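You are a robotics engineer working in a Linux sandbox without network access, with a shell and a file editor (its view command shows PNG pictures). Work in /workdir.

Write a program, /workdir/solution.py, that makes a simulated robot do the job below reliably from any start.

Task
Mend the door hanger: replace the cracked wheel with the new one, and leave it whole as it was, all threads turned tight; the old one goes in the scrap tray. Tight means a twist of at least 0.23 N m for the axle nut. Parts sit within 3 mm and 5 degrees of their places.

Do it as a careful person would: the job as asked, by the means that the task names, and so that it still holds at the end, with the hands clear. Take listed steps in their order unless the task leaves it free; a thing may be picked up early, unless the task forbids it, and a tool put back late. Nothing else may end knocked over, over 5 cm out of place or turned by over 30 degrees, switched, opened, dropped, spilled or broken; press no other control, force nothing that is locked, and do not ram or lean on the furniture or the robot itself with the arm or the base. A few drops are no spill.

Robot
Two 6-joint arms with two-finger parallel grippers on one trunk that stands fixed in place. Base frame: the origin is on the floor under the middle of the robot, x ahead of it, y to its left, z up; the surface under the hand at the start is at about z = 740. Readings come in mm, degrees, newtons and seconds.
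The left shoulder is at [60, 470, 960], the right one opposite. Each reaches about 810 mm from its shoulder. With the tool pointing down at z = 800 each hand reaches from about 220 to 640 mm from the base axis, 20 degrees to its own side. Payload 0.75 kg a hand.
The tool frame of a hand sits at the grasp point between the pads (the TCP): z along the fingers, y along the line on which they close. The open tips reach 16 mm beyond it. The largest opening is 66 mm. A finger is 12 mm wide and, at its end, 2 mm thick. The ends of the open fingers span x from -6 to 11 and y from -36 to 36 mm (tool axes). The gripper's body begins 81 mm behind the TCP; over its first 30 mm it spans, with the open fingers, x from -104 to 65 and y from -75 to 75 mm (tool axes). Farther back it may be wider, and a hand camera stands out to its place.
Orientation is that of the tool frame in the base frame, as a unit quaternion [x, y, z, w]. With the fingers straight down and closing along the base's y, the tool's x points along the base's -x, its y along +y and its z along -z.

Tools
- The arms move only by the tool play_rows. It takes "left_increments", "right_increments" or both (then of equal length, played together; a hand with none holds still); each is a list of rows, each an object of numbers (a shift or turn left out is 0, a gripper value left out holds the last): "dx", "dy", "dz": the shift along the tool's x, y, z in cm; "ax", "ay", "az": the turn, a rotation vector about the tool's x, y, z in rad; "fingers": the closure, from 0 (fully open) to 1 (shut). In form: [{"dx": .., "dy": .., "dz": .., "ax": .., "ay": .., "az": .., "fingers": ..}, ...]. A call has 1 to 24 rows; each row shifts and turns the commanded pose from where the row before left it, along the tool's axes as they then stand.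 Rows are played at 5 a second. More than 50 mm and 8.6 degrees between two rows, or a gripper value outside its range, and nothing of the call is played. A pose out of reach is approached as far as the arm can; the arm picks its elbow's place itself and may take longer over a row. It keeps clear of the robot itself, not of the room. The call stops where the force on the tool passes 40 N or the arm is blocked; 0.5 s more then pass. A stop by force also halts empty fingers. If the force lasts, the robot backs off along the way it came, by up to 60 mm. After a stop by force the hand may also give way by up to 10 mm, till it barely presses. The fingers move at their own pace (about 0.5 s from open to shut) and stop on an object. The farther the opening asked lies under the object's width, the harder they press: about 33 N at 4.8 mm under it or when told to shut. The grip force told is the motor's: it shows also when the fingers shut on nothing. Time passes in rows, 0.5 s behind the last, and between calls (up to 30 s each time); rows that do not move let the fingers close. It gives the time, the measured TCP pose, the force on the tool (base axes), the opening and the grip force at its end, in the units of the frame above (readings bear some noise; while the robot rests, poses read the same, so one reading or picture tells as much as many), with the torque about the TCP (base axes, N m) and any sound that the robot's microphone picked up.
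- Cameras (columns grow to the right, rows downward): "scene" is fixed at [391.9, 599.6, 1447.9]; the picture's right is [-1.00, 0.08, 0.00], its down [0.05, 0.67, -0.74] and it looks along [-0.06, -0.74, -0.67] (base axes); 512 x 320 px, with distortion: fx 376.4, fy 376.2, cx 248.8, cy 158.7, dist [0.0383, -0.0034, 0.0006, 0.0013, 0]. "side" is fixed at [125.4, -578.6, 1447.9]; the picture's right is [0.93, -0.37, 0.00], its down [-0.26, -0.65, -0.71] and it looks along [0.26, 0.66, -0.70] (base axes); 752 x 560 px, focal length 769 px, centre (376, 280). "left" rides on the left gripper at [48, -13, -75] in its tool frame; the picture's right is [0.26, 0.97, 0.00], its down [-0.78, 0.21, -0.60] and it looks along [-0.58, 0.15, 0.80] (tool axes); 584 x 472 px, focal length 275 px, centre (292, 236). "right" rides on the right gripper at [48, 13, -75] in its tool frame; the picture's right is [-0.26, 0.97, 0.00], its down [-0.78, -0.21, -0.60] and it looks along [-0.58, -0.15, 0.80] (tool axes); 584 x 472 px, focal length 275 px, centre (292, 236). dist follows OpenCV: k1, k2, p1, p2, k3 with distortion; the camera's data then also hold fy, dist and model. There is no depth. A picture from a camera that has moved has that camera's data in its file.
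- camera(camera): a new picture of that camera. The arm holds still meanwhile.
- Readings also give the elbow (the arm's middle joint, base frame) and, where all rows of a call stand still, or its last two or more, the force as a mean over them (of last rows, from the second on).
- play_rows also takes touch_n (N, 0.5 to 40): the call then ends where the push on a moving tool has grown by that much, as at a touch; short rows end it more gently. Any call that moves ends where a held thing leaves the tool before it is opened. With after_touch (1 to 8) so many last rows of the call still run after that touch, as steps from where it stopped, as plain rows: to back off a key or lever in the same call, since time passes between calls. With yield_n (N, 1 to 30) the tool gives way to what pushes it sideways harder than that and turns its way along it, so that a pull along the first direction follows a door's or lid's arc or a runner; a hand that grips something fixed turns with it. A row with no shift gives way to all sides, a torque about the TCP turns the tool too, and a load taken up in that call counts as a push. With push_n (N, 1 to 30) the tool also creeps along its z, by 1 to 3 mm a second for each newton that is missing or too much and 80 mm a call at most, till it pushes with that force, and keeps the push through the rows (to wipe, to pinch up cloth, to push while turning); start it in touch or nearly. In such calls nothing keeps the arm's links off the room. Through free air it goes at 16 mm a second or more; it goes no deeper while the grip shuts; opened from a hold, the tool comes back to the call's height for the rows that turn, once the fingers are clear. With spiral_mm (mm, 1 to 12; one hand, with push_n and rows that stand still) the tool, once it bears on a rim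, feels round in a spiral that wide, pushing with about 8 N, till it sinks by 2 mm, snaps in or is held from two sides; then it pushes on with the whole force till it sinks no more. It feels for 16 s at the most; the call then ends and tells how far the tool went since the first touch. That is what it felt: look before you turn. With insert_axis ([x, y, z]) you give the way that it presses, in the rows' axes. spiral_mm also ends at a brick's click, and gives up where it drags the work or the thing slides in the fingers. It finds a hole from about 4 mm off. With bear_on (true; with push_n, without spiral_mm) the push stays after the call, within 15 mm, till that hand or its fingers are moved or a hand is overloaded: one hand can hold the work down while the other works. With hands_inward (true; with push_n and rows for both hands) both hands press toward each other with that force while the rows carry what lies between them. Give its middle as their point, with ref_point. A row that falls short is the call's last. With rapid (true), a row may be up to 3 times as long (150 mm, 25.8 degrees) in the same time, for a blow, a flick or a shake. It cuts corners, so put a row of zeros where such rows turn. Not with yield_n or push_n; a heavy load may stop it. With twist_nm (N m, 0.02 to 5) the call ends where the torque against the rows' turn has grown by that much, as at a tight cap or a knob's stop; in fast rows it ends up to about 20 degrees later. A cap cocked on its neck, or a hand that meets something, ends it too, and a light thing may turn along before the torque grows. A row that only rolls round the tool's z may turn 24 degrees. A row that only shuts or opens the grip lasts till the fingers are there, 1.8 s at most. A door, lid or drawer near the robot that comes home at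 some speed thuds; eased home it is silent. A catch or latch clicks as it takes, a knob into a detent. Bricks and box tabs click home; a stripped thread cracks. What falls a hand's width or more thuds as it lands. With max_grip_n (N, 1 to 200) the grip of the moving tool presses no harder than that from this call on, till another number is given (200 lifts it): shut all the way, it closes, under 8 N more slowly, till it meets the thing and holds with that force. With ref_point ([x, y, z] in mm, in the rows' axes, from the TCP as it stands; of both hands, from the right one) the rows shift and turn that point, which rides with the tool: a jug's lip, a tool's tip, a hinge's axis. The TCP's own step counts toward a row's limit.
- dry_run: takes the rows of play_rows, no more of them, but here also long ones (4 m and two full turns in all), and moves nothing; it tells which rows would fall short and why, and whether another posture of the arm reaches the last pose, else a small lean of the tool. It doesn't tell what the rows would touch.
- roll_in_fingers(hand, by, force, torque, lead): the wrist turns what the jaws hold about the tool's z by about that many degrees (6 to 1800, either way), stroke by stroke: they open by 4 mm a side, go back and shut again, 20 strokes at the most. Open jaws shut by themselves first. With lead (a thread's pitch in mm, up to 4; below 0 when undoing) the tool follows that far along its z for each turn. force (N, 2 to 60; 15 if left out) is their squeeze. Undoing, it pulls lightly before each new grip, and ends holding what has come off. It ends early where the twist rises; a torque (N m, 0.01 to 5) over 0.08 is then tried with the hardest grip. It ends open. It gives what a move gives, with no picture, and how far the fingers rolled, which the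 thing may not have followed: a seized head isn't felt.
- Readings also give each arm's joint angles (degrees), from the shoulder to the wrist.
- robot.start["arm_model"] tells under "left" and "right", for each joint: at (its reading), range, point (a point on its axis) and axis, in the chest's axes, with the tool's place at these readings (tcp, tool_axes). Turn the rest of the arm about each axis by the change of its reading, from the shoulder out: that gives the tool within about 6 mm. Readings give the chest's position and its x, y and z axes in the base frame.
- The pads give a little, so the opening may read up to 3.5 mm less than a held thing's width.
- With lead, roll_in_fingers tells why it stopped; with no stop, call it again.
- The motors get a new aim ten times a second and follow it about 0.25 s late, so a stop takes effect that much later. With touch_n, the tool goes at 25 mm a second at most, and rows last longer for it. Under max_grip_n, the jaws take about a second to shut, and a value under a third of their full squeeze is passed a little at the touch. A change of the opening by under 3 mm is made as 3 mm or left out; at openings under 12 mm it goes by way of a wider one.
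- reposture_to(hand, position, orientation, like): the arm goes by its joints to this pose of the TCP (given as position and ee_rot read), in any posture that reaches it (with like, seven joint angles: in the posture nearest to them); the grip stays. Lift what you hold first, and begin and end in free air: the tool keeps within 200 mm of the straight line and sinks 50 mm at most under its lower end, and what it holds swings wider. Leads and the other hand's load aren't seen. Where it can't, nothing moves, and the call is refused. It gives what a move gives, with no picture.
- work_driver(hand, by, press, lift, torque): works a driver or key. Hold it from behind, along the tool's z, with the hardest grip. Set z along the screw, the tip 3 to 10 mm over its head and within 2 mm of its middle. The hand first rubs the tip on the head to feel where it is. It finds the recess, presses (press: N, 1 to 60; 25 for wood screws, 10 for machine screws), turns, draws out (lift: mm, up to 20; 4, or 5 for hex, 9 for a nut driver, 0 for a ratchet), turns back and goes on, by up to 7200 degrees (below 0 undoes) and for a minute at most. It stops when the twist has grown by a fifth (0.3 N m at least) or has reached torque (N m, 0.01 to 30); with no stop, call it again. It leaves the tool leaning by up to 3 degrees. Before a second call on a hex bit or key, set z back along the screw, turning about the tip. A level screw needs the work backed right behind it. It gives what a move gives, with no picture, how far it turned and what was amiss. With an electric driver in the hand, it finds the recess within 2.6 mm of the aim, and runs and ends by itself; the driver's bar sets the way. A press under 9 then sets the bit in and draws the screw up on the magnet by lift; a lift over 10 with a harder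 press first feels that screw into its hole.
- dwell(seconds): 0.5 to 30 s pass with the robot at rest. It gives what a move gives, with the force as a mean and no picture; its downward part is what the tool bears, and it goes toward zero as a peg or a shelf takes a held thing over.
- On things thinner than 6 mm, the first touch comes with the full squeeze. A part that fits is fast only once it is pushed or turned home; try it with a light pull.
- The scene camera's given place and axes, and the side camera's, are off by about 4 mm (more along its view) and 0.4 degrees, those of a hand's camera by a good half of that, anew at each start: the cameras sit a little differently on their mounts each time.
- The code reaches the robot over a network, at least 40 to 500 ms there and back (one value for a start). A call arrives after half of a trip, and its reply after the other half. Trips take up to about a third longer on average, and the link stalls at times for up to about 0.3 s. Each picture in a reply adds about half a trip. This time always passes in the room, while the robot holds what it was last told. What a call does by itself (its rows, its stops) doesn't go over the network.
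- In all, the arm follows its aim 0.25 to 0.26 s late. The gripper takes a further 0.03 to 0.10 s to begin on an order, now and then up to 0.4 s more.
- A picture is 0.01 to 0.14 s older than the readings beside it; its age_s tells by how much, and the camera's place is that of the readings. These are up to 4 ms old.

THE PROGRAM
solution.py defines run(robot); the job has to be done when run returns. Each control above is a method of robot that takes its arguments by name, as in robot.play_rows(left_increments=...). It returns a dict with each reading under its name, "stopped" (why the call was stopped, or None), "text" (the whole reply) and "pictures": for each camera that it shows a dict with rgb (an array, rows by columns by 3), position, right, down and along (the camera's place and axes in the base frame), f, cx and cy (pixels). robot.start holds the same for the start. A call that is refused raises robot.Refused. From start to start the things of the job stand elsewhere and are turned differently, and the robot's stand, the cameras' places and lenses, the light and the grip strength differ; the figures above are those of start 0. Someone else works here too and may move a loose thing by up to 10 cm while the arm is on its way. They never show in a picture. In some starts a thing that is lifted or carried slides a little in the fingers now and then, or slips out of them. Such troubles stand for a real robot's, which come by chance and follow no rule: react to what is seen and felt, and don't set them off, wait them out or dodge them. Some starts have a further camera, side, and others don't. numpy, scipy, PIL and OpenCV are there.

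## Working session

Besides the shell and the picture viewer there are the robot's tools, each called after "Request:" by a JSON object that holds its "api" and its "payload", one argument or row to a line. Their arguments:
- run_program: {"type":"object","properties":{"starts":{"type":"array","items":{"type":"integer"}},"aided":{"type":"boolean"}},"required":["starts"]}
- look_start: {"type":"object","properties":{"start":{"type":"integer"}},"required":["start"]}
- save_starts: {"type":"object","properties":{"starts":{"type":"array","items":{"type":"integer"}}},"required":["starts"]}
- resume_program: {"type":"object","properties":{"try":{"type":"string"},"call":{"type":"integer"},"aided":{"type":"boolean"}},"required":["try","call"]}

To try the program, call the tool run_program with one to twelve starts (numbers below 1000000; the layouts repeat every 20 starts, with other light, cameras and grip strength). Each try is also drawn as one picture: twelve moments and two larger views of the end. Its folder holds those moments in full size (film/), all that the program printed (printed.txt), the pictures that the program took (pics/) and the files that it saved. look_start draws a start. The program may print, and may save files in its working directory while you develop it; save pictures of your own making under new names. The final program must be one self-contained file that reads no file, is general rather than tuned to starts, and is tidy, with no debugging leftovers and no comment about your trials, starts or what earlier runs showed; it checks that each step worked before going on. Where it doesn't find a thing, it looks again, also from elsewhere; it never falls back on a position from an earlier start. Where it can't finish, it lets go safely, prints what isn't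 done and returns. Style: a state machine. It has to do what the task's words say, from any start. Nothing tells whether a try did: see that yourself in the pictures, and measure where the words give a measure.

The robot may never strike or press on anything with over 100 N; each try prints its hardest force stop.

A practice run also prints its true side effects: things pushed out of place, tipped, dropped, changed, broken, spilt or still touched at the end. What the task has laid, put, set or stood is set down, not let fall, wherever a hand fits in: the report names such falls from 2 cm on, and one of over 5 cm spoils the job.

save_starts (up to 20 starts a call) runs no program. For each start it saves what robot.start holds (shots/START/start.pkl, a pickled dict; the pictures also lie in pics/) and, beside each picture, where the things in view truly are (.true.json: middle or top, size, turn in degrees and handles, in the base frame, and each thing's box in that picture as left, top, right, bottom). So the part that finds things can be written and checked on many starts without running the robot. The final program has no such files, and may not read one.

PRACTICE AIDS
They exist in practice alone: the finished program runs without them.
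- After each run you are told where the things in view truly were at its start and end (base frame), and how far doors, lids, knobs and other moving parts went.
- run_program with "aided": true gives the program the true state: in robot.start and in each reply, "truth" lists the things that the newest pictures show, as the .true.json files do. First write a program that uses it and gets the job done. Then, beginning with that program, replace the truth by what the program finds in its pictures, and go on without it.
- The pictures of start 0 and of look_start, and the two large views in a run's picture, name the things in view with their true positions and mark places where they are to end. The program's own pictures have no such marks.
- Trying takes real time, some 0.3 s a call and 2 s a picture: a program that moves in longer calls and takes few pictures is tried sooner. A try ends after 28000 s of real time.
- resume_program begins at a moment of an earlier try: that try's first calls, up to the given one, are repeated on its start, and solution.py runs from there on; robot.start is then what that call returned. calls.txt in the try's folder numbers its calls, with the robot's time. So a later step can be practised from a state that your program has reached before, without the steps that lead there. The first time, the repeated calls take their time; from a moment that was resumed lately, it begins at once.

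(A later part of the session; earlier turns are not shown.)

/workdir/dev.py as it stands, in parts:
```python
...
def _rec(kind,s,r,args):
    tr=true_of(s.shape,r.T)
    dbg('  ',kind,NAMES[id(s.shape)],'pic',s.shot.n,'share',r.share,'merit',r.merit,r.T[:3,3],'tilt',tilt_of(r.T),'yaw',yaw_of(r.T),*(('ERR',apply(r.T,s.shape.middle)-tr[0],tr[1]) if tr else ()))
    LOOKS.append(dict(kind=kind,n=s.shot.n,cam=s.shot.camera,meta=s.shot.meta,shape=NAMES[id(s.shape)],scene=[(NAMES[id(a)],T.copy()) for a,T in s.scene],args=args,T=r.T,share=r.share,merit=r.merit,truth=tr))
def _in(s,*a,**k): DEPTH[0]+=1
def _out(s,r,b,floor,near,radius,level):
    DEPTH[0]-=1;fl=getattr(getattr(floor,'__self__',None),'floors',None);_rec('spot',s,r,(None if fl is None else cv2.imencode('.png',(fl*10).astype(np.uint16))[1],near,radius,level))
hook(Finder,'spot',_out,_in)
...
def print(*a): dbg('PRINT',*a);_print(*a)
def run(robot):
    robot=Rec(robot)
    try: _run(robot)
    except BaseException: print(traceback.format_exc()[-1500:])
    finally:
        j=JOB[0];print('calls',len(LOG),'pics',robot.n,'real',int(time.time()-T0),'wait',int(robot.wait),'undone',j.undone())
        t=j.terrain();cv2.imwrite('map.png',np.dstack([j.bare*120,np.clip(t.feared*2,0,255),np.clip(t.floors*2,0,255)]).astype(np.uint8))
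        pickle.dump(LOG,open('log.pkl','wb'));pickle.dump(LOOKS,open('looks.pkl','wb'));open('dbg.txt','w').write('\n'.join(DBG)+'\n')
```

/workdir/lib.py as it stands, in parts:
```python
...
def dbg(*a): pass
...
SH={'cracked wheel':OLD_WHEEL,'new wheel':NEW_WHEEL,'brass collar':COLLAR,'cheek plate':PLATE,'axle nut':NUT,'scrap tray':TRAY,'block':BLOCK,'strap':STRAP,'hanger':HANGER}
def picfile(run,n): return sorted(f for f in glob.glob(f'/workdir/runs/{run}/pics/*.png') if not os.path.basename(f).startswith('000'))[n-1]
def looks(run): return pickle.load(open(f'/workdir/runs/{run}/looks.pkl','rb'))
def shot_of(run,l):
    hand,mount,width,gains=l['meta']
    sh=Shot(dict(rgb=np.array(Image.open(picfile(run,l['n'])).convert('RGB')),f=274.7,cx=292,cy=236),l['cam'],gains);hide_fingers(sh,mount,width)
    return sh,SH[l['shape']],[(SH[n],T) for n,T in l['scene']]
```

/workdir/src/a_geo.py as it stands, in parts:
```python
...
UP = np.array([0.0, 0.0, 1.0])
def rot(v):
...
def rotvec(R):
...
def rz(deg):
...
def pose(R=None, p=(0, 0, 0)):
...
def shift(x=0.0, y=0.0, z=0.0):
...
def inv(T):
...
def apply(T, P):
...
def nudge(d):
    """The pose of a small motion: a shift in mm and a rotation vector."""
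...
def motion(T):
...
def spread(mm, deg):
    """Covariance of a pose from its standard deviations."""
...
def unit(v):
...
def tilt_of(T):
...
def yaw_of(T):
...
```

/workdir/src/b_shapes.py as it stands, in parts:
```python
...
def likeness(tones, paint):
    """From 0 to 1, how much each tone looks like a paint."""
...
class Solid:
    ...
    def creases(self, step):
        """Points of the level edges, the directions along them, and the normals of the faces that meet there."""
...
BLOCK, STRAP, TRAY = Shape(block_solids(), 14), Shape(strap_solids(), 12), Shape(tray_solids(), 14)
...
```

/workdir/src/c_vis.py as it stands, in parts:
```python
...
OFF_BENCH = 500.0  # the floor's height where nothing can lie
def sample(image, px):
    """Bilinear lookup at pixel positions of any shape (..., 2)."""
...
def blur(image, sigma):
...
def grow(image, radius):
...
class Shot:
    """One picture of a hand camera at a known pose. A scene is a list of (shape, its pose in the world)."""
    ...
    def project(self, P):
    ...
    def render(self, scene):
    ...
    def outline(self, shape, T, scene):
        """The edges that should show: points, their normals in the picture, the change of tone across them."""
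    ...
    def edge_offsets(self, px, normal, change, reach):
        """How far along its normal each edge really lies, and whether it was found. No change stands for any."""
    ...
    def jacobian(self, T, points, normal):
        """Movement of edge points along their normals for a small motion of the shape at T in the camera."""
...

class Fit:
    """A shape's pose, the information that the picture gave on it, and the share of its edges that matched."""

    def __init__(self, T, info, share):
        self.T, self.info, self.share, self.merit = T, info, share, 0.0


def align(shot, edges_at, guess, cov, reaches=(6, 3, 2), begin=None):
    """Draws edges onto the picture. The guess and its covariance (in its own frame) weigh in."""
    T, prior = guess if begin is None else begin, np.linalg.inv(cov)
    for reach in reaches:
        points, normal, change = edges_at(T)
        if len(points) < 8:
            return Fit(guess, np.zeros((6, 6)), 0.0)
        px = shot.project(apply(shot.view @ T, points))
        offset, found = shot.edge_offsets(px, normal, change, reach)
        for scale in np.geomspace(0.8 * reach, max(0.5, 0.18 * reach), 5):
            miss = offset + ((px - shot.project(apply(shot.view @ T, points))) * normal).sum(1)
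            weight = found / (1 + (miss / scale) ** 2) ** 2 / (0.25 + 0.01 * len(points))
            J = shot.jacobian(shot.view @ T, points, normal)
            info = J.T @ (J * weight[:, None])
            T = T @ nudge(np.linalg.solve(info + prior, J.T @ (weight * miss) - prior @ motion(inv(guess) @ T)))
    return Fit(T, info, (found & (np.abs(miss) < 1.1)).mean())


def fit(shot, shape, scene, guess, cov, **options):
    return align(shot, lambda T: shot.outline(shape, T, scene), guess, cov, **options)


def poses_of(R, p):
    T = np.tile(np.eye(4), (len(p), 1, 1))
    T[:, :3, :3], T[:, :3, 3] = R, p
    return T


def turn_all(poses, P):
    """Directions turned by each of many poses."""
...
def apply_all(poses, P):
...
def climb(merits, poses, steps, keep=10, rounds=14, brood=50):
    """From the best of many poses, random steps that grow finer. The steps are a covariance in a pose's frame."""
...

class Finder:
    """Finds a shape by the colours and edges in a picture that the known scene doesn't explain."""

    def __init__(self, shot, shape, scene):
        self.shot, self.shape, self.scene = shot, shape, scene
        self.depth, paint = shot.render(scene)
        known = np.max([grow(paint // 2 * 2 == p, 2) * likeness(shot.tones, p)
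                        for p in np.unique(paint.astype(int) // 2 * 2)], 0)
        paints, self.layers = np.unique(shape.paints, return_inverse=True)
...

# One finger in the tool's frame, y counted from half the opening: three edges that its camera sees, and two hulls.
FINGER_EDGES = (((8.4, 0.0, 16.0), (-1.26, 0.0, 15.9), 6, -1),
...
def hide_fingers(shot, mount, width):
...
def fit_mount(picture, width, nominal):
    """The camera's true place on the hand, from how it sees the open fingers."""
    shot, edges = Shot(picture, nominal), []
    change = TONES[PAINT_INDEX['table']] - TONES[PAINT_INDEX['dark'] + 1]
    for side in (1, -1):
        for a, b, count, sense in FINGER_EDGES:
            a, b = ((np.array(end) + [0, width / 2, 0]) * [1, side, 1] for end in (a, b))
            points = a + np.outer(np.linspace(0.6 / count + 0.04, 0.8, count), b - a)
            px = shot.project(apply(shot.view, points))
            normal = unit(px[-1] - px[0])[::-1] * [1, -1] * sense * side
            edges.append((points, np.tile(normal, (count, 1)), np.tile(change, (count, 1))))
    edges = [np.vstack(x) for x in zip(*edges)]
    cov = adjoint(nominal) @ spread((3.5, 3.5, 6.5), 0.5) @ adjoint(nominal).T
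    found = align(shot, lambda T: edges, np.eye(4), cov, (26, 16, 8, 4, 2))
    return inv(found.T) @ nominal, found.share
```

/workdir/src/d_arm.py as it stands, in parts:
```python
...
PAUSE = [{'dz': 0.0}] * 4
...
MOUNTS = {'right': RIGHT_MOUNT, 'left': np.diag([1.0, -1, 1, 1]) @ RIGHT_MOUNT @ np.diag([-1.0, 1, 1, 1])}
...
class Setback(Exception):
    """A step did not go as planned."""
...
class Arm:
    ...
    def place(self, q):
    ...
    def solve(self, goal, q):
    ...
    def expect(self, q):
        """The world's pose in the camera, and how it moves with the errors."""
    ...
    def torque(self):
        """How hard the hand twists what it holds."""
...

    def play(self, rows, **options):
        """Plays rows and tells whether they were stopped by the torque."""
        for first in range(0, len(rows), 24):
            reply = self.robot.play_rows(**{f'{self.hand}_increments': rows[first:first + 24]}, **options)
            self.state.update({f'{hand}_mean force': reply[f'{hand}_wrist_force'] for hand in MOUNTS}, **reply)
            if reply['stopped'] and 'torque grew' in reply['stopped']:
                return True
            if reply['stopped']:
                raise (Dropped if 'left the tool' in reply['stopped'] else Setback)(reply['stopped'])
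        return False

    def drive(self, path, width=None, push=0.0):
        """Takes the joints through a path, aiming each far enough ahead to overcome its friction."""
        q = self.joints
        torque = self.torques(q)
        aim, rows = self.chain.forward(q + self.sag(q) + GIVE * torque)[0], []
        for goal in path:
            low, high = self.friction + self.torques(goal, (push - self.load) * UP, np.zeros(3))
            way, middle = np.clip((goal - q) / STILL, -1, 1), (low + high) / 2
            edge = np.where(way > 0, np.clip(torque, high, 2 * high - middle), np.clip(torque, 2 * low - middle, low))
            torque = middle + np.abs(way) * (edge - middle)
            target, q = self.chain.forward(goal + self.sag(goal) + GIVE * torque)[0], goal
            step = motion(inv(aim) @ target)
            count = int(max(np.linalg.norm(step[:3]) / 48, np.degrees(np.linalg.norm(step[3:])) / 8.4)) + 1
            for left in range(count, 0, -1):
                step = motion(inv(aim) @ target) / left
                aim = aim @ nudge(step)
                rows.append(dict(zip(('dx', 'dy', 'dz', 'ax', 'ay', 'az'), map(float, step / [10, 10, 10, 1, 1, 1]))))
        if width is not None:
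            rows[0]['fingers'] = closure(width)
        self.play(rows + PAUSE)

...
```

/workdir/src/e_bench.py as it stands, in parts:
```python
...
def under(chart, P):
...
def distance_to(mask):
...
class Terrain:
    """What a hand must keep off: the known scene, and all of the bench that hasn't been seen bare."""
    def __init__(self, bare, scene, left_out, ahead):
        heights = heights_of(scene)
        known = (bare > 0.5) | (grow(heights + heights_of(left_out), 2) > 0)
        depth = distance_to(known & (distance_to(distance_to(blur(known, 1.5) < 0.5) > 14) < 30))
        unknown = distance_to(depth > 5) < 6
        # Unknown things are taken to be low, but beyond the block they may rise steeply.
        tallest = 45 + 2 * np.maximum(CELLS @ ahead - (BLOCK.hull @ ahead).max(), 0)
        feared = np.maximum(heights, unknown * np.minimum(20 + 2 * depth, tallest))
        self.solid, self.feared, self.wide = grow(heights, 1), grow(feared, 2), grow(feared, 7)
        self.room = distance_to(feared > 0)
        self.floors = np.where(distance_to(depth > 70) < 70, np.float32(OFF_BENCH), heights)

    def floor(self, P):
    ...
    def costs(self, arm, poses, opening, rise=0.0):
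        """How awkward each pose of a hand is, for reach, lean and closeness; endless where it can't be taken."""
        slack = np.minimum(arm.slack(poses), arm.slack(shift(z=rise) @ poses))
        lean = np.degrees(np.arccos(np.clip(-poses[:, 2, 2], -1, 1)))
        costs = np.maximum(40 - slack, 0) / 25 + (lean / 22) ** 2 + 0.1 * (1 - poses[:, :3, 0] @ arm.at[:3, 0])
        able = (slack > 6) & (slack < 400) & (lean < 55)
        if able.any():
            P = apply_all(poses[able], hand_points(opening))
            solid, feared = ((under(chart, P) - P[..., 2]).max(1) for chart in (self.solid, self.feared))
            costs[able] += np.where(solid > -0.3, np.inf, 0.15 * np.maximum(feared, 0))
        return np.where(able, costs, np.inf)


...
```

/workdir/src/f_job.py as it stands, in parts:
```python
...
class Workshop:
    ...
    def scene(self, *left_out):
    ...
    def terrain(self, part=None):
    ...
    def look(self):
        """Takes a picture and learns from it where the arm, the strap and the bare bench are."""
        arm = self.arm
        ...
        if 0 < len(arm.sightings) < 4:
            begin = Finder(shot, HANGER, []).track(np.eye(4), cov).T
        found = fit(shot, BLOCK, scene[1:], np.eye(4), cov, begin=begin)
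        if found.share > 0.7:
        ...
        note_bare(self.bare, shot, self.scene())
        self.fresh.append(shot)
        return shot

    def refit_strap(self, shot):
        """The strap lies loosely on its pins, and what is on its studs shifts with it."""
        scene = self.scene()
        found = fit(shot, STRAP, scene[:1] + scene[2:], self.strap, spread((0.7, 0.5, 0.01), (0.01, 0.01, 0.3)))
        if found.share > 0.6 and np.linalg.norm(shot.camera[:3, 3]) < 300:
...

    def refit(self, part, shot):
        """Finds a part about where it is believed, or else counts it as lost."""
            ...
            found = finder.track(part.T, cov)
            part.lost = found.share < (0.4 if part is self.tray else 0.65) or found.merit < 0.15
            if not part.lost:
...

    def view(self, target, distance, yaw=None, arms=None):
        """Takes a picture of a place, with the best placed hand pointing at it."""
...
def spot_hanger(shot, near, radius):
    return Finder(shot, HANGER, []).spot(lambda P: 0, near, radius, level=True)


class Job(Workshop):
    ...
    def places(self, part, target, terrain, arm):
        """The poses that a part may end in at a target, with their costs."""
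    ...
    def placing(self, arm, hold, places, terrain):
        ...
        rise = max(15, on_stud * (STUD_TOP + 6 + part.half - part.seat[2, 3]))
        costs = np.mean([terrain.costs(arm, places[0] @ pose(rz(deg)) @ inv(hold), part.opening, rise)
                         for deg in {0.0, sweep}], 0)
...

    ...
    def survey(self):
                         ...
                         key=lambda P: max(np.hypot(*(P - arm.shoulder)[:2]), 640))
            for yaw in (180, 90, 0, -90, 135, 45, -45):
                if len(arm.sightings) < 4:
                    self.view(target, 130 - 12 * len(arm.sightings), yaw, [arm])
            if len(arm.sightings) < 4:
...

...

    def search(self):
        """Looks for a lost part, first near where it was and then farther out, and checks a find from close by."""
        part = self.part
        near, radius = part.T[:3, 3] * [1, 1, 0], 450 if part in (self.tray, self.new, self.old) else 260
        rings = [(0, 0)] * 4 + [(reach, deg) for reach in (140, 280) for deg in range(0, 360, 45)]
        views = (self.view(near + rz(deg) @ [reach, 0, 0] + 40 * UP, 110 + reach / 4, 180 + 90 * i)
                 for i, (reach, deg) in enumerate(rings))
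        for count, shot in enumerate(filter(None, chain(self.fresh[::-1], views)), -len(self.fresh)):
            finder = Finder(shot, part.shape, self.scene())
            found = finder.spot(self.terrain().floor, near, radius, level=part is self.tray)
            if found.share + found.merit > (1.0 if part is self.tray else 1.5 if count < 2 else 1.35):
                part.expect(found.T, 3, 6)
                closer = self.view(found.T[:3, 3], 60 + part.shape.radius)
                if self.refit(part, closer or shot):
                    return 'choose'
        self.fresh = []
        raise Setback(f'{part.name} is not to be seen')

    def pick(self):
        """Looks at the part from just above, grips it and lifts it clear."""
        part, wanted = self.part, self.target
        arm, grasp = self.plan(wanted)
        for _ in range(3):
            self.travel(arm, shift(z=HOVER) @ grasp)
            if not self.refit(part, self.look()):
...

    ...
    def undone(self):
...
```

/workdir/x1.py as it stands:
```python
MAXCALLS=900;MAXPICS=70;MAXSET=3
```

View /workdir/v/m.png

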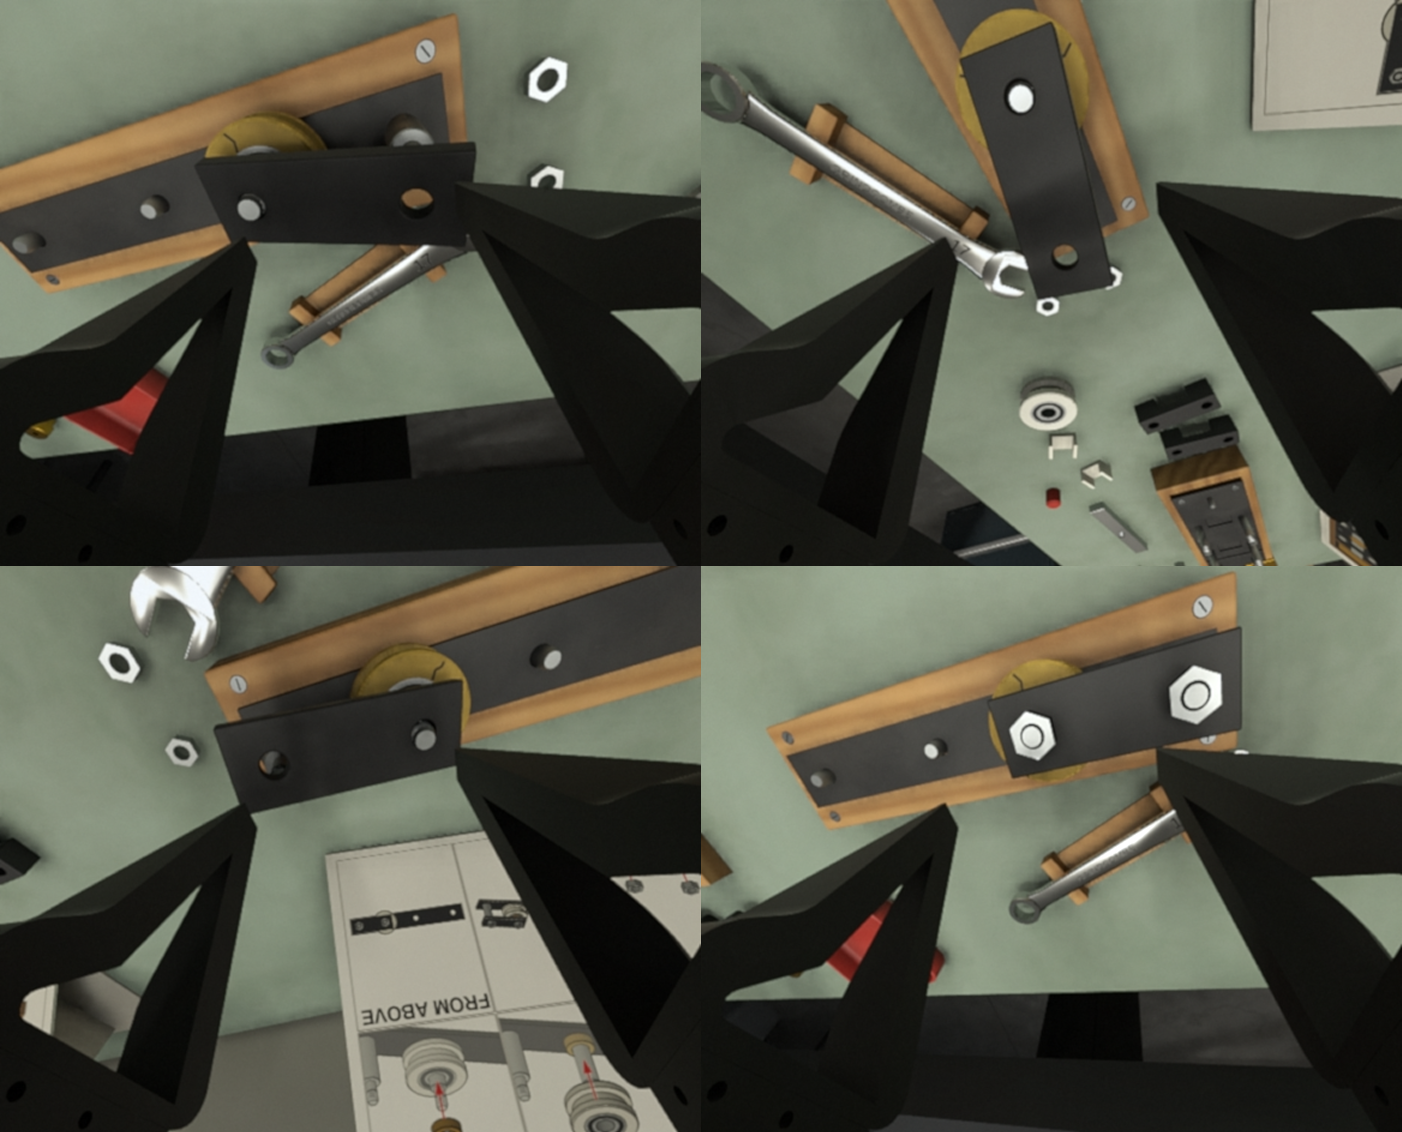

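```bash
cd /workdir && python3 - <<'E'
s=open('src/c_vis.py').read()
a=s.index('class Fit:');b=s.index('def poses_of')
s=s[:a]+'''class Fit:
    """A shape's pose, the information that the pictures gave on it, and the share of its edges that matched."""

    def __init__(self, T, info, share):
        self.T, self.info, self.share, self.merit = T, info, share, 0.0


def align(edges_at, guess, cov, reaches=(6, 3, 2), begin=None):
    """Draws edges onto the pictures. The guess and its covariance (in its own frame) weigh in."""
    T, prior = guess if begin is None else begin, np.linalg.inv(cov)
    for reach in reaches:
        matches = []
        for shot, points, normal, change in edges_at(T):
            if len(points) >= 8:
                px = shot.project(apply(shot.view @ T, points))
                matches.append((shot, points, normal, px, *shot.edge_offsets(px, normal, change, reach)))
        if not matches:
            return Fit(guess, np.zeros((6, 6)), 0.0)
        for scale in np.geomspace(0.8 * reach, max(0.5, 0.18 * reach), 5):
            info, pull, good = np.zeros((6, 6)), -prior @ motion(inv(guess) @ T), []
            for shot, points, normal, px, offset, found in matches:
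                miss = offset + ((px - shot.project(apply(shot.view @ T, points))) * normal).sum(1)
                weight = found / (1 + (miss / scale) ** 2) ** 2 / (0.25 + 0.01 * len(points))
                J = shot.jacobian(shot.view @ T, points, normal)
                info, pull = info + J.T @ (J * weight[:, None]), pull + J.T @ (weight * miss)
                good.append(found & (np.abs(miss) < 1.2))
            T = T @ nudge(np.linalg.solve(info + prior, pull))
    return Fit(T, info, np.concatenate(good).mean())


def fit(shots, shape, scene, guess, cov, **options):
    return align(lambda T: [(shot, *shot.outline(shape, T, scene)) for shot in shots], guess, cov, **options)


'''+s[b:]
a=s.index('class Finder:');d=s.index("# One finger in the tool's frame")
s=s[:a]+'''class Clues:
    """The colours of a shape and the edges in one picture that the known scene doesn't explain."""

    def __init__(self, shot, shape, scene):
        self.shot, self.shape = shot, shape
        self.depth, paint = shot.render(scene)
        known = np.max([grow(paint // 2 * 2 == p, 2) * likeness(shot.tones, p)
                        for p in np.unique(paint.astype(int) // 2 * 2)], 0)
        paints, self.layers = np.unique(shape.paints, return_inverse=True)
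        likes = [likeness(shot.tones, p) for p in paints]
        gains = [(like * (1 - known) - (1 - like) * (0.4 + 0.6 * known) - 0.05) * shot.clear for like in likes]
        across, down = (cv2.Sobel(shot.tones * np.float32([1, 0.6, 0.6]), -1, *way) / 8 for way in ((1, 0), (0, 1)))
        grain = np.stack([(across ** 2 - down ** 2).sum(2), 2 * (across * down).sum(2)], -1)
        grain /= np.linalg.norm(grain, axis=2, keepdims=True) + 0.035 ** 2
        expected = grow(paint, 2) != -grow(-paint, 2)
        grain = np.dstack([grain * (1 - 0.5 * expected)[..., None], np.ones_like(paint)]) * shot.clear[..., None]
        self.main_gain = np.maximum(gains[np.bincount(self.layers, shape.areas).argmax()], 0)
        self.maps = {sharp: (np.vstack([blur(gain, sigma) for gain in gains]), blur(grain, sigma))
                     for sharp, sigma in ((False, 2.5), (True, 0.8))}

    def merits(self, poses, sharp):
        """How well each pose of the shape explains the picture."""
        shot, shape, (gains, grain) = self.shot, self.shape, self.maps[sharp]
        seen, (rows, columns) = shot.view @ poses, shot.clear.shape
        eyes = -np.einsum('kij,ki->kj', seen[:, :3, :3], seen[:, :3, 3])

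        def facing(points, normals):
            return (eyes @ normals.T - (points * normals).sum(1)) / np.linalg.norm(eyes, axis=1, keepdims=True)

        def pixels(P):
            px = np.clip(shot.project(P), 0, np.float32([columns - 1, rows - 1]))
            return px, P[..., 2] < sample(self.depth, px) + 4

        px, shows = pixels(apply_all(seen, shape.skin))
        px[..., 1] += rows * self.layers
        faces = (sample(gains, px) * shows * np.maximum(facing(shape.skin, shape.normals), 0)) @ shape.areas
        points, ways, first, second = shape.creases[::1 + len(shape.creases) // 120].transpose(1, 0, 2)
        P, W = apply_all(seen, points), turn_all(seen, ways)
        px, shows = pixels(P)
        u, v = (W[..., i] * P[..., 2] - P[..., i] * W[..., 2] for i in (0, 1))
        met = sample(grain, px)
        along = (met[..., 0] * (v * v - u * u) - met[..., 1] * 2 * u * v) / (u * u + v * v + 1e-6) - 0.15 * met[..., 2]
        # An edge counts the less, the more its faces are foreshortened.
        weight = np.clip(1.4 * np.maximum(facing(points, first), 0.5 * facing(points, second)), 0, 1)
        return 0.5 * faces + 2 * (along * shows * weight).mean(1)

    def lures(self, count, floor, near, radius, random):
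        """Rays drawn toward patches of the shape's colour and size."""
        shot, shape = self.shot, self.shape
        eye, (rows, columns) = shot.camera[:3, 3], shot.clear.shape
        rays = shot.rays(np.stack(np.meshgrid(np.arange(columns), np.arange(rows)), -1).reshape(-1, 2))
        depth = np.minimum(self.depth.ravel(), eye[2] / np.maximum(-rays[:, 2], 0.05))
        ground, size = eye + depth[:, None] * rays, min((shape.high - shape.low)[:2]) * shot.f / (1.2 * eye[2])
        lure = (np.maximum(blur(self.main_gain, size / 4) - 0.8 * blur(self.main_gain, size), 0).ravel() * depth) ** 1.5
        lure *= (np.hypot(*(ground - near)[:, :2].T) < radius) & (floor(ground)[..., 0] < OFF_BENCH)
        lure = (lure + 1e-9) * (unit(rays)[:, 2] < -0.4)
        return rays[random.choice(len(lure), count, p=lure / lure.sum())]


def unrest(shape, poses, floor):
    """How far each pose is from resting: sunk into the floor, or with nothing under one of its sides."""
    P = apply_all(poses, shape.feet)
    gaps = P[..., 2:] - floor(P)
    out = P[..., :2] - apply_all(poses, shape.middle[None])[..., :2]
    way = unit(poses[:, None, :2, 2] + 1e-6)
    along, across = (out * way).sum(2), out[..., 0] * way[..., 1] - out[..., 1] * way[..., 0]
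    loose = np.max([np.where(side > -1, gaps[..., 1], np.inf).min(1) for side in (along, -along, across, -across)], 0)
    return np.clip(0.03 * (np.maximum(loose, -gaps[..., 0].min(1)) - 0.08 * shape.radius - 1), 0, 0.6)


class Finder:
    """Finds a shape in pictures of a scene that is otherwise known."""

    def __init__(self, shots, shape, scene):
        self.shots, self.shape, self.scene = shots, shape, scene
        self.clues = [Clues(shot, shape, scene) for shot in shots]

    def merits(self, poses, sharp):
        return sum(clues.merits(poses, sharp) for clues in self.clues) / min(len(self.clues), 2)

    def track(self, guess, cov):
        """A fit from a guess that may be as poor as its covariance tells."""
        draws = np.random.default_rng(0).standard_normal((1000, 6)) @ np.linalg.cholesky(cov).T
        back, prior = inv(guess), np.linalg.inv(cov)

        def merits(poses, sharp):
            off = back @ poses
            off = np.c_[off[:, :3, 3], rotvec(off[:, :3, :3])]
            return self.merits(poses, sharp) - 0.008 * ((off @ prior) * off).sum(1)

        best = climb(merits, guess @ poses_of(rot(draws[:, 3:]), draws[:, :3]), cov / 4, keep=3, rounds=10)[0]
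        fits = [fit(self.shots, self.shape, self.scene, guess, cov, reaches=(5, 3, 2), begin=T) for T in (best, guess)]
        for found in fits:
            found.merit = merits(found.T[None], True)[0]
        return max(fits, key=lambda found: found.share + found.merit)

    def spot(self, floor, near, radius, level):
        """The best fit within a radius of a place, lying level or in any way.

        The floor gives, under any points, the height that is certain and the height that there may be.
        """
        shape, random, share = self.shape, np.random.default_rng(0), 20000 // len(self.shots)
        rays = np.vstack([clues.lures(share, floor, near, radius, random) for clues in self.clues])
        eyes, count = np.repeat([shot.camera[:3, 3] for shot in self.shots], share, 0), len(rays)
        angles = random.uniform(0, [360, 1, 360], (count, 3))
        angles[:, 1] = 0 if level else np.interp(angles[:, 1], (0.3, 0.7, 0.9), (0, 35, 90))
        poses = poses_of(Rotation.from_euler('ZXZ', angles, degrees=True).as_matrix(), np.zeros((count, 3)))
        marks = shape.middle + (random.choice(shape.skin, count) - shape.middle) * random.random((count, 1))
        marks, feet = np.einsum('kij,kj->ki', poses[:, :3, :3], marks), turn_all(poses, shape.feet)
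        # Each guess slides along its ray, from some height, until it stands on the floor.
        rise = random.uniform(0, 110, count)
        for _ in range(3):
            poses[:, :3, 3] = eyes + ((rise + marks[:, 2] - eyes[:, 2]) / rays[:, 2])[:, None] * rays - marks
            rise = np.minimum((floor(feet + poses[:, None, :3, 3])[..., 0] - feet[..., 2]).max(1), 110)

        def merits(poses, sharp):
            return self.merits(poses, sharp) * (1 + poses[:, 2, 3] / 300) - unrest(shape, poses, floor)

        step, tried, fits = 0.08 * shape.radius + 1.5, [], []
        for T in climb(merits, poses, spread(step, (1.5, 1.5, 5) if level else 8), keep=16, rounds=18):
            if len(tried) < 4 and all(np.linalg.norm((T - other)[:3, 2:] * [shape.radius, 1]) > step for other in tried):
                tried.append(T)
                fits.append(self.track(T, spread(step, (2, 2, 4) if level else 6)))
                fits[-1].merit -= unrest(shape, fits[-1].T[None], floor)[0]
        return max(fits, key=lambda found: found.share + found.merit)


'''+s[d:]
s=s.replace("align(shot, lambda T: edges,","align(lambda T: [(shot, *edges)],")
open('src/c_vis.py','w').write(s)

s=open('src/e_bench.py').read()
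s=s.replace('''        self.floors = np.where(distance_to(depth > 70) < 70, np.float32(OFF_BENCH), heights)''','''        self.floors = np.dstack([-grow(-heights, 2), self.feared])
        self.floors[distance_to(depth > 70) < 70] = OFF_BENCH''')
open('src/e_bench.py','w').write(s)
E
cat > t15.py <<'E'
from lib import *
import time
run='022_start3';L=looks(run)
def case(ns,shape,near,radius):
    ls=[[l for l in L if l['n']==n and l['shape']==shape][0] for n in ns]
    shots=[shot_of(run,l)[0] for l in ls];_,S,scene=shot_of(run,ls[0])
    bare=(cv2.imread(f'runs/{run}/map.png')[...,0]/120.).astype(np.float32)
    ter=Terrain(bare,scene,[],np.r_[1.,0,0]);t=time.time()
    f=Finder(shots,S,scene).spot(ter.floor,np.array(near),radius,S is TRAY)
    tr=[l['truth'] for l in ls if l['truth']][0]
    print(shape,ns,'%.1fs share %.2f merit %.2f'%(time.time()-t,f.share,f.merit),apply(f.T,S.middle)-tr[0],round(tilt_of(f.T)),tr[1])
for ns in ([24],[25],[27],[24,25],[25,27],[24,25,27]): case(ns,'cheek plate',[0,-32,0],260)
for ns in ([12],[14],[8,9,10,11],[4,5,6,7,8,9,10,11],[8,9,10,11,12,14]): case(ns,'new wheel',[0,-32,0],450)
for ns in ([13],[16],[13,14,15,16]): case(ns,'scrap tray',[0,-32,0],450)
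E
python3 t15.py
```

```text
cheek plate [24] 1.3s share 0.72 merit 0.39 [-0.5  -0.96 -1.34] 11 14
cheek plate [25] 1.3s share 0.93 merit 0.68 [-0.21 -0.47  0.31] 14 14
cheek plate [27] 1.3s share 0.89 merit 0.58 [-0.17 -0.9   0.16] 12 14
cheek plate [24, 25] 2.1s share 0.80 merit 0.54 [-0.2  -0.49  0.07] 14 14
cheek plate [25, 27] 2.1s share 0.87 merit 0.63 [-0.13 -0.61  0.18] 12 14
cheek plate [24, 25, 27] 2.9s share 0.78 merit 0.82 [-0.22 -0.67 -0.06] 14 14
new wheel [12] 1.5s share 0.80 merit 0.11 [  5.31 236.12  14.03] 62 0
new wheel [14] 1.3s share 0.98 merit 0.58 [-0.81 -2.29 -2.16] 1 0
new wheel [8, 9, 10, 11] 4.1s share 0.96 merit 0.27 [-0.92 -3.01 -2.44] 1 0
new wheel [4, 5, 6, 7, 8, 9, 10, 11] 7.5s share 0.98 merit 0.26 [-0.3  -1.8  -1.47] 1 0
new wheel [8, 9, 10, 11, 12, 14] 5.6s share 0.99 merit 0.56 [-0.65 -1.94 -1.8 ] 1 0Traceback (most recent call last):
  File "/workdir/t15.py", line 14, in <module>
    for ns in ([13],[16],[13,14,15,16]): case(ns,'scrap tray',[0,-32,0],450)
                                         ~~~~^^^^^^^^^^^^^^^^^^^^^^^^^^^^^^^
  File "/workdir/t15.py", line 10, in case
    tr=[l['truth'] for l in ls if l['truth']][0]
       ~~~~~~~~~~~~~~~~~~~~~~~~~~~~~~~~~~~~~~^^^
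IndexError: list index out of range
```

```bash
cd /workdir && python3 - <<'E'
s=open('src/f_job.py').read()
s=s.replace("Finder(shot, ","Finder([shot], ").replace("fit(shot, BLOCK","fit([shot], BLOCK").replace("= fit(shot, STRAP","= fit([shot], STRAP")
s=s.replace("        self.fresh.append(shot)\n","        self.fresh.append((arm, arm.joints, shot))\n")
a=s.index("    def search(self):");b=s.index("    def pick(self):")
s=s[:a]+'''    def search(self):
        """Looks for a lost part, first near where it was and then farther out, and checks a find from close by."""
        part, is_tray = self.part, self.part is self.tray
        near, radius = part.T[:3, 3] * [1, 1, 0], 450 if part in (self.tray, self.new, self.old) else 260
        rings = [(0, 0)] * 4 + [(reach, deg) for reach in (140, 280) for deg in range(0, 360, 45)]
        for count, (reach, deg) in enumerate(rings):
            if count or len(self.fresh) < 2:
                self.view(near + rz(deg) @ [reach, 0, 0] + 40 * UP, 130 + reach / 4, 180 + 135 * count)
            if len(self.fresh) < 2:
                continue
            shots = self.fresh_shots(3 if count else 10)
            found = Finder(shots, part.shape, self.scene()).spot(self.terrain().floor, near, radius, level=is_tray)
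            if found.merit > 0.22 and (is_tray or found.share > 0.7):
                part.expect(found.T, 2, 4)
                if is_tray:
                    part.expect(pose(rz(yaw_of(found.T)), found.T[:3, 3] * [1, 1, 0]), (6, 6, 1), (0.7, 0.7, 8))
                closer = self.view(found.T[:3, 3], 60 + part.shape.radius)
                if closer and self.refit(part, closer):
                    return 'choose'
                part.lost = True
        part.T, self.fresh = shift(*near), []
        raise Setback(f'{part.name} is not to be seen')

'''+s[b:]
s=s.replace('''    def refit_strap(self, shot):''','''    def fresh_shots(self, count):
        """The latest pictures taken since anything was handled, placed by what the arms have learnt by now."""
        for arm, joints, shot in self.fresh:
            shot.camera = arm.place(joints) @ arm.mount
        return [shot for _, _, shot in self.fresh[-count:]]

    def refit_strap(self, shot):''')
s=s.replace("(0.4 if part is self.tray else 0.65)","(0.25 if part is self.tray else 0.65)")
s=s.replace("self.view(target, 130 - 12 * len(arm.sightings), yaw, [arm])","self.view(target, (220, 150, 110, 90)[len(arm.sightings)], yaw, [arm])")
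s=s.replace("for yaw in (180, 90, 0, -90, 135, 45, -45)","for yaw in (180, -90, 90, 0, 135, 45, -45)")
s=s.replace("terrain.costs(arm, places[0] @ pose(rz(deg)) @ inv(hold), part.opening, rise)","terrain.costs(arm, places[0] @ pose(rz(deg), 3 * UP) @ inv(hold), part.opening, rise)")
open('src/f_job.py','w').write(s)
s=open('src/e_bench.py').read()
s=s.replace("(lean / 22) ** 2","lean / 30 + (lean / 28) ** 2")
open('src/e_bench.py','w').write(s)
s=open('src/d_arm.py').read()
a=s.index("    def play(self");b=s.index("    def drive(")
s=s[:a]+'''    def send(self, rows, **options):
        reply = self.robot.play_rows(**{f'{self.hand}_increments': rows}, **options)
        self.state.update({f'{hand}_mean force': reply[f'{hand}_wrist_force'] for hand in MOUNTS}, **reply)
        return reply['stopped']

    def play(self, rows, **options):
        """Plays rows and tells whether they were stopped by the torque."""
        for first in range(0, len(rows), 24):
            stopped = self.send(rows[first:first + 24], **options)
            if stopped:
                self.send(PAUSE)
                if 'torque grew' in stopped:
                    return True
                raise (Dropped if 'left the tool' in stopped else Setback)(stopped)
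        return False

'''+s[b:]
open('src/d_arm.py','w').write(s)
s=open('dev.py').read()
s=s.replace("'pic',s.shot.n,","'pic',[x.n for x in s.shots],").replace("n=s.shot.n,cam=s.shot.camera,meta=s.shot.meta,","shots=[dict(n=x.n,cam=x.camera,meta=x.meta) for x in s.shots],")
s=s.replace("(fl*10).astype(np.uint16))[1]","(np.hstack([fl[...,0],fl[...,1]])*10).astype(np.uint16))[1]").replace("t.floors*2","t.floors[...,0]*2").replace("print(traceback.format_exc()[-1500:])","print(traceback.format_exc()[-(30 if 'KeyboardI' in traceback.format_exc() else 900):])")
s=s.replace("'undone',j.undone())","'undone',len(j.undone()))")
open('dev.py','w').write(s)
s=open('lib.py').read()
s=s[:s.index("def shot_of")]+'''def shot_of(run,l):
    hand,mount,width,gains=l['meta']
    sh=Shot(dict(rgb=np.array(Image.open(picfile(run,l['n'])).convert('RGB')),f=274.7,cx=292,cy=236),l['cam'],gains);hide_fingers(sh,mount,width)
    return sh
def finder_of(run,l): return Finder([shot_of(run,x) for x in l['shots']],SH[l['shape']],[(SH[n],T) for n,T in l['scene']])
def redo(run,l):
    F=finder_of(run,l)
    if l['kind']=='track': return F,F.track(*l['args'])
    fl=l['args'][0]
    fl=np.zeros((520,520,2),np.float32) if fl is None else np.dstack(np.hsplit(cv2.imdecode(fl,-1).astype(np.float32)/10,2))
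    return F,F.spot(lambda P:under(fl,P),*l['args'][1:])
'''
open('lib.py','w').write(s)
E
sed -i 's/spot(lambda P: 0, near/spot(lambda P: 0 * P[..., :2], near/' src/f_job.py
cat > lg.sh <<'E'
#!/bin/sh
# lg.sh run from to : compact log
awk -v a=$2 -v b=$3 '{n=substr($1,2)+0} n>=a&&n<=b' /workdir/runs/$1/dbg.txt | grep -v "${4:-strap \[}" | sed 's/ moved.*//; s/  */ /g' | cut -c1-170
E
chmod +x lg.sh; ./mk.sh x1.py
```

```text
(no output)
```

Request:
{"api": "run_program", "payload": {
  "starts": [1,7],
  "aided": true
}}

```text
start 1: the program ran to its end; ended at 1118 s after 437 calls; force stops 0; side effects: none; picture: runs/023_start1/film.png
truly, at the start (base frame, mm): new wheel middle [310.0, -262.0, 751.0], turned -91.0 degrees; cheek plate middle [470.0, -77.0, 818.0], turned -90.0 degrees; axle nut middle [470.0, -45.0, 826.0], turned -90.0 degrees; axle nut middle [470.0, -109.0, 826.0], turned -90.0 degrees; cracked wheel middle [470.0, -45.0, 794.0], turned -90.0 degrees; scrap top [326.0, 188.0, 744.0], turned -117.0 degrees; scrap tray middle [326.0, 188.0, 754.0], turned -117.0 degrees; star knob middle [340.0, 349.0, 754.0], turned 0.0 degrees; brass liner middle [420.0, 359.0, 762.0], turned 0.0 degrees; drill bushing middle [480.0, 359.0, 763.0], turned 0.0 degrees; combination spanner middle [354.0, -53.0, 757.0], turned -87.0 degrees; thumb nut middle [267.0, 342.0, 749.0], turned 0.0 degrees; hanger strap middle [470.0, 7.0, 801.0], turned -90.0 degrees; spanner rest middle [354.0, -53.0, 747.0], turned -87.0 degrees; stop pin middle [540.0, 359.0, 772.0], turned 0.0 degrees; brass liner middle [420.0, 421.0, 762.0], turned 0.0 degrees
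truly, at the end (base frame, mm): new wheel middle [470.0, -44.0, 794.0], turned 155.0 degrees; cheek plate middle [469.0, -76.0, 818.0], turned -89.0 degrees; axle nut middle [469.0, -44.0, 826.0], turned -104.0 degrees; axle nut middle [469.0, -108.0, 826.0], turned 135.0 degrees; cracked wheel middle [321.0, 198.0, 755.0], turned -45.0 degrees; scrap top [326.0, 188.0, 744.0], turned -117.0 degrees; star knob middle [340.0, 349.0, 754.0], turned 0.0 degrees; star knob middle [340.0, 429.0, 754.0], turned 0.0 degrees; thumb nut middle [267.0, 342.0, 749.0], turned 0.0 degrees; nylon liner middle [348.0, -370.0, 748.0], turned -115.0 degrees; thick washer middle [270.0, 405.0, 744.0], turned 0.0 degrees; brass liner middle [420.0, 359.0, 762.0], turned 0.0 degrees; brass liner middle [420.0, 421.0, 762.0], turned 0.0 degrees; rubber buffer middle [290.0, -470.0, 749.0], turned 0.0 degrees; nylon liner middle [360.0, -445.0, 748.0], turned -75.0 degrees; thick washer middle [270.0, 465.0, 744.0], turned 0.0 degrees
calls 438 pics 58 real 753 wait 680 undone 0

start 7: the program ran to its end; ended at 1138 s after 459 calls; force stops 0; side effects: none; picture: runs/023_start7/film.png
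truly, at the start (base frame, mm): new wheel middle [400.0, -324.0, 751.0], turned -95.0 degrees; brass collar middle [470.0, -145.0, 809.0], turned -90.0 degrees; cheek plate middle [470.0, -177.0, 818.0], turned -90.0 degrees; axle nut middle [470.0, -145.0, 826.0], turned -90.0 degrees; axle nut middle [470.0, -209.0, 826.0], turned -90.0 degrees; cracked wheel middle [470.0, -145.0, 794.0], turned -90.0 degrees; scrap top [338.0, 113.0, 744.0], turned -107.0 degrees; combination spanner middle [360.0, -154.0, 757.0], turned -71.0 degrees; scrap tray middle [338.0, 113.0, 754.0], turned -107.0 degrees; hanger strap middle [470.0, -93.0, 801.0], turned -90.0 degrees; spanner rest middle [360.0, -154.0, 747.0], turned -71.0 degrees; thumb nut middle [267.0, 242.0, 749.0], turned 0.0 degrees; star knob middle [340.0, 249.0, 754.0], turned 0.0 degrees; brass liner middle [420.0, 259.0, 762.0], turned 0.0 degrees; thick washer middle [270.0, 305.0, 744.0], turned 0.0 degrees; drill bushing middle [480.0, 259.0, 763.0], turned 0.0 degrees
truly, at the end (base frame, mm): new wheel middle [469.0, -146.0, 794.0], turned -105.0 degrees; brass collar middle [469.0, -145.0, 809.0], turned -93.0 degrees; cheek plate middle [468.0, -178.0, 818.0], turned -90.0 degrees; axle nut middle [469.0, -145.0, 826.0], turned -47.0 degrees; axle nut middle [468.0, -209.0, 826.0], turned 76.0 degrees; cracked wheel middle [339.0, 114.0, 755.0], turned -93.0 degrees; scrap top [338.0, 113.0, 744.0], turned -107.0 degrees; star knob middle [340.0, 329.0, 754.0], turned 0.0 degrees; keeper bar middle [305.0, 445.0, 751.0], turned -78.0 degrees; thick washer middle [270.0, 365.0, 744.0], turned 0.0 degrees; thick washer middle [270.0, 305.0, 744.0], turned 0.0 degrees; brass liner middle [420.0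, 321.0, 762.0], turned 0.0 degrees; nylon liner middle [348.0, -470.0, 748.0], turned -115.0 degrees; star knob middle [340.0, 249.0, 754.0], turned 0.0 degrees; thumb nut middle [267.0, 242.0, 749.0], turned 0.0 degrees; brass liner middle [420.0, 259.0, 762.0], turned 0.0 degrees
calls 460 pics 58 real 752 wait 696 undone 0
```

```bash
cd /workdir; ls; wc -l src/*.py dev.py x1.py; ls runs | tail -8
```

```text
a1.py
a2.py
dat.py
dev.py
e1.py
e10.py
e11.py
e12.py
e13.py
e14.py
e2.py
e3.py
e4.py
e5.py
e6.py
e7.py
e8.py
e9.py
ecom.py
errs.pkl
exp_base.py
fing.py
fing2.py
fing3.py
fits.pkl
kin.py
lg.sh
lib.py
mk.sh
mont.py
old
pics
pics.py
reach.py
runs
shots
solution.py
src
start0
summ.py
t1.py
t10.py
t11.py
t12.py
t13.py
t14.py
t15.py
t2.py
t3.py
t4.py
t5.py
t6.py
t7.py
t8.py
t9.py
v
x1.py
   89 src/a_geo.py
  219 src/b_shapes.py
  344 src/c_vis.py
  305 src/d_arm.py
  118 src/e_bench.py
  591 src/f_job.py
   68 dev.py
    1 x1.py
 1735 total
019_start3
019_start6
020_start15
021_start3
022_start3
022_start7
023_start1
023_start7
```

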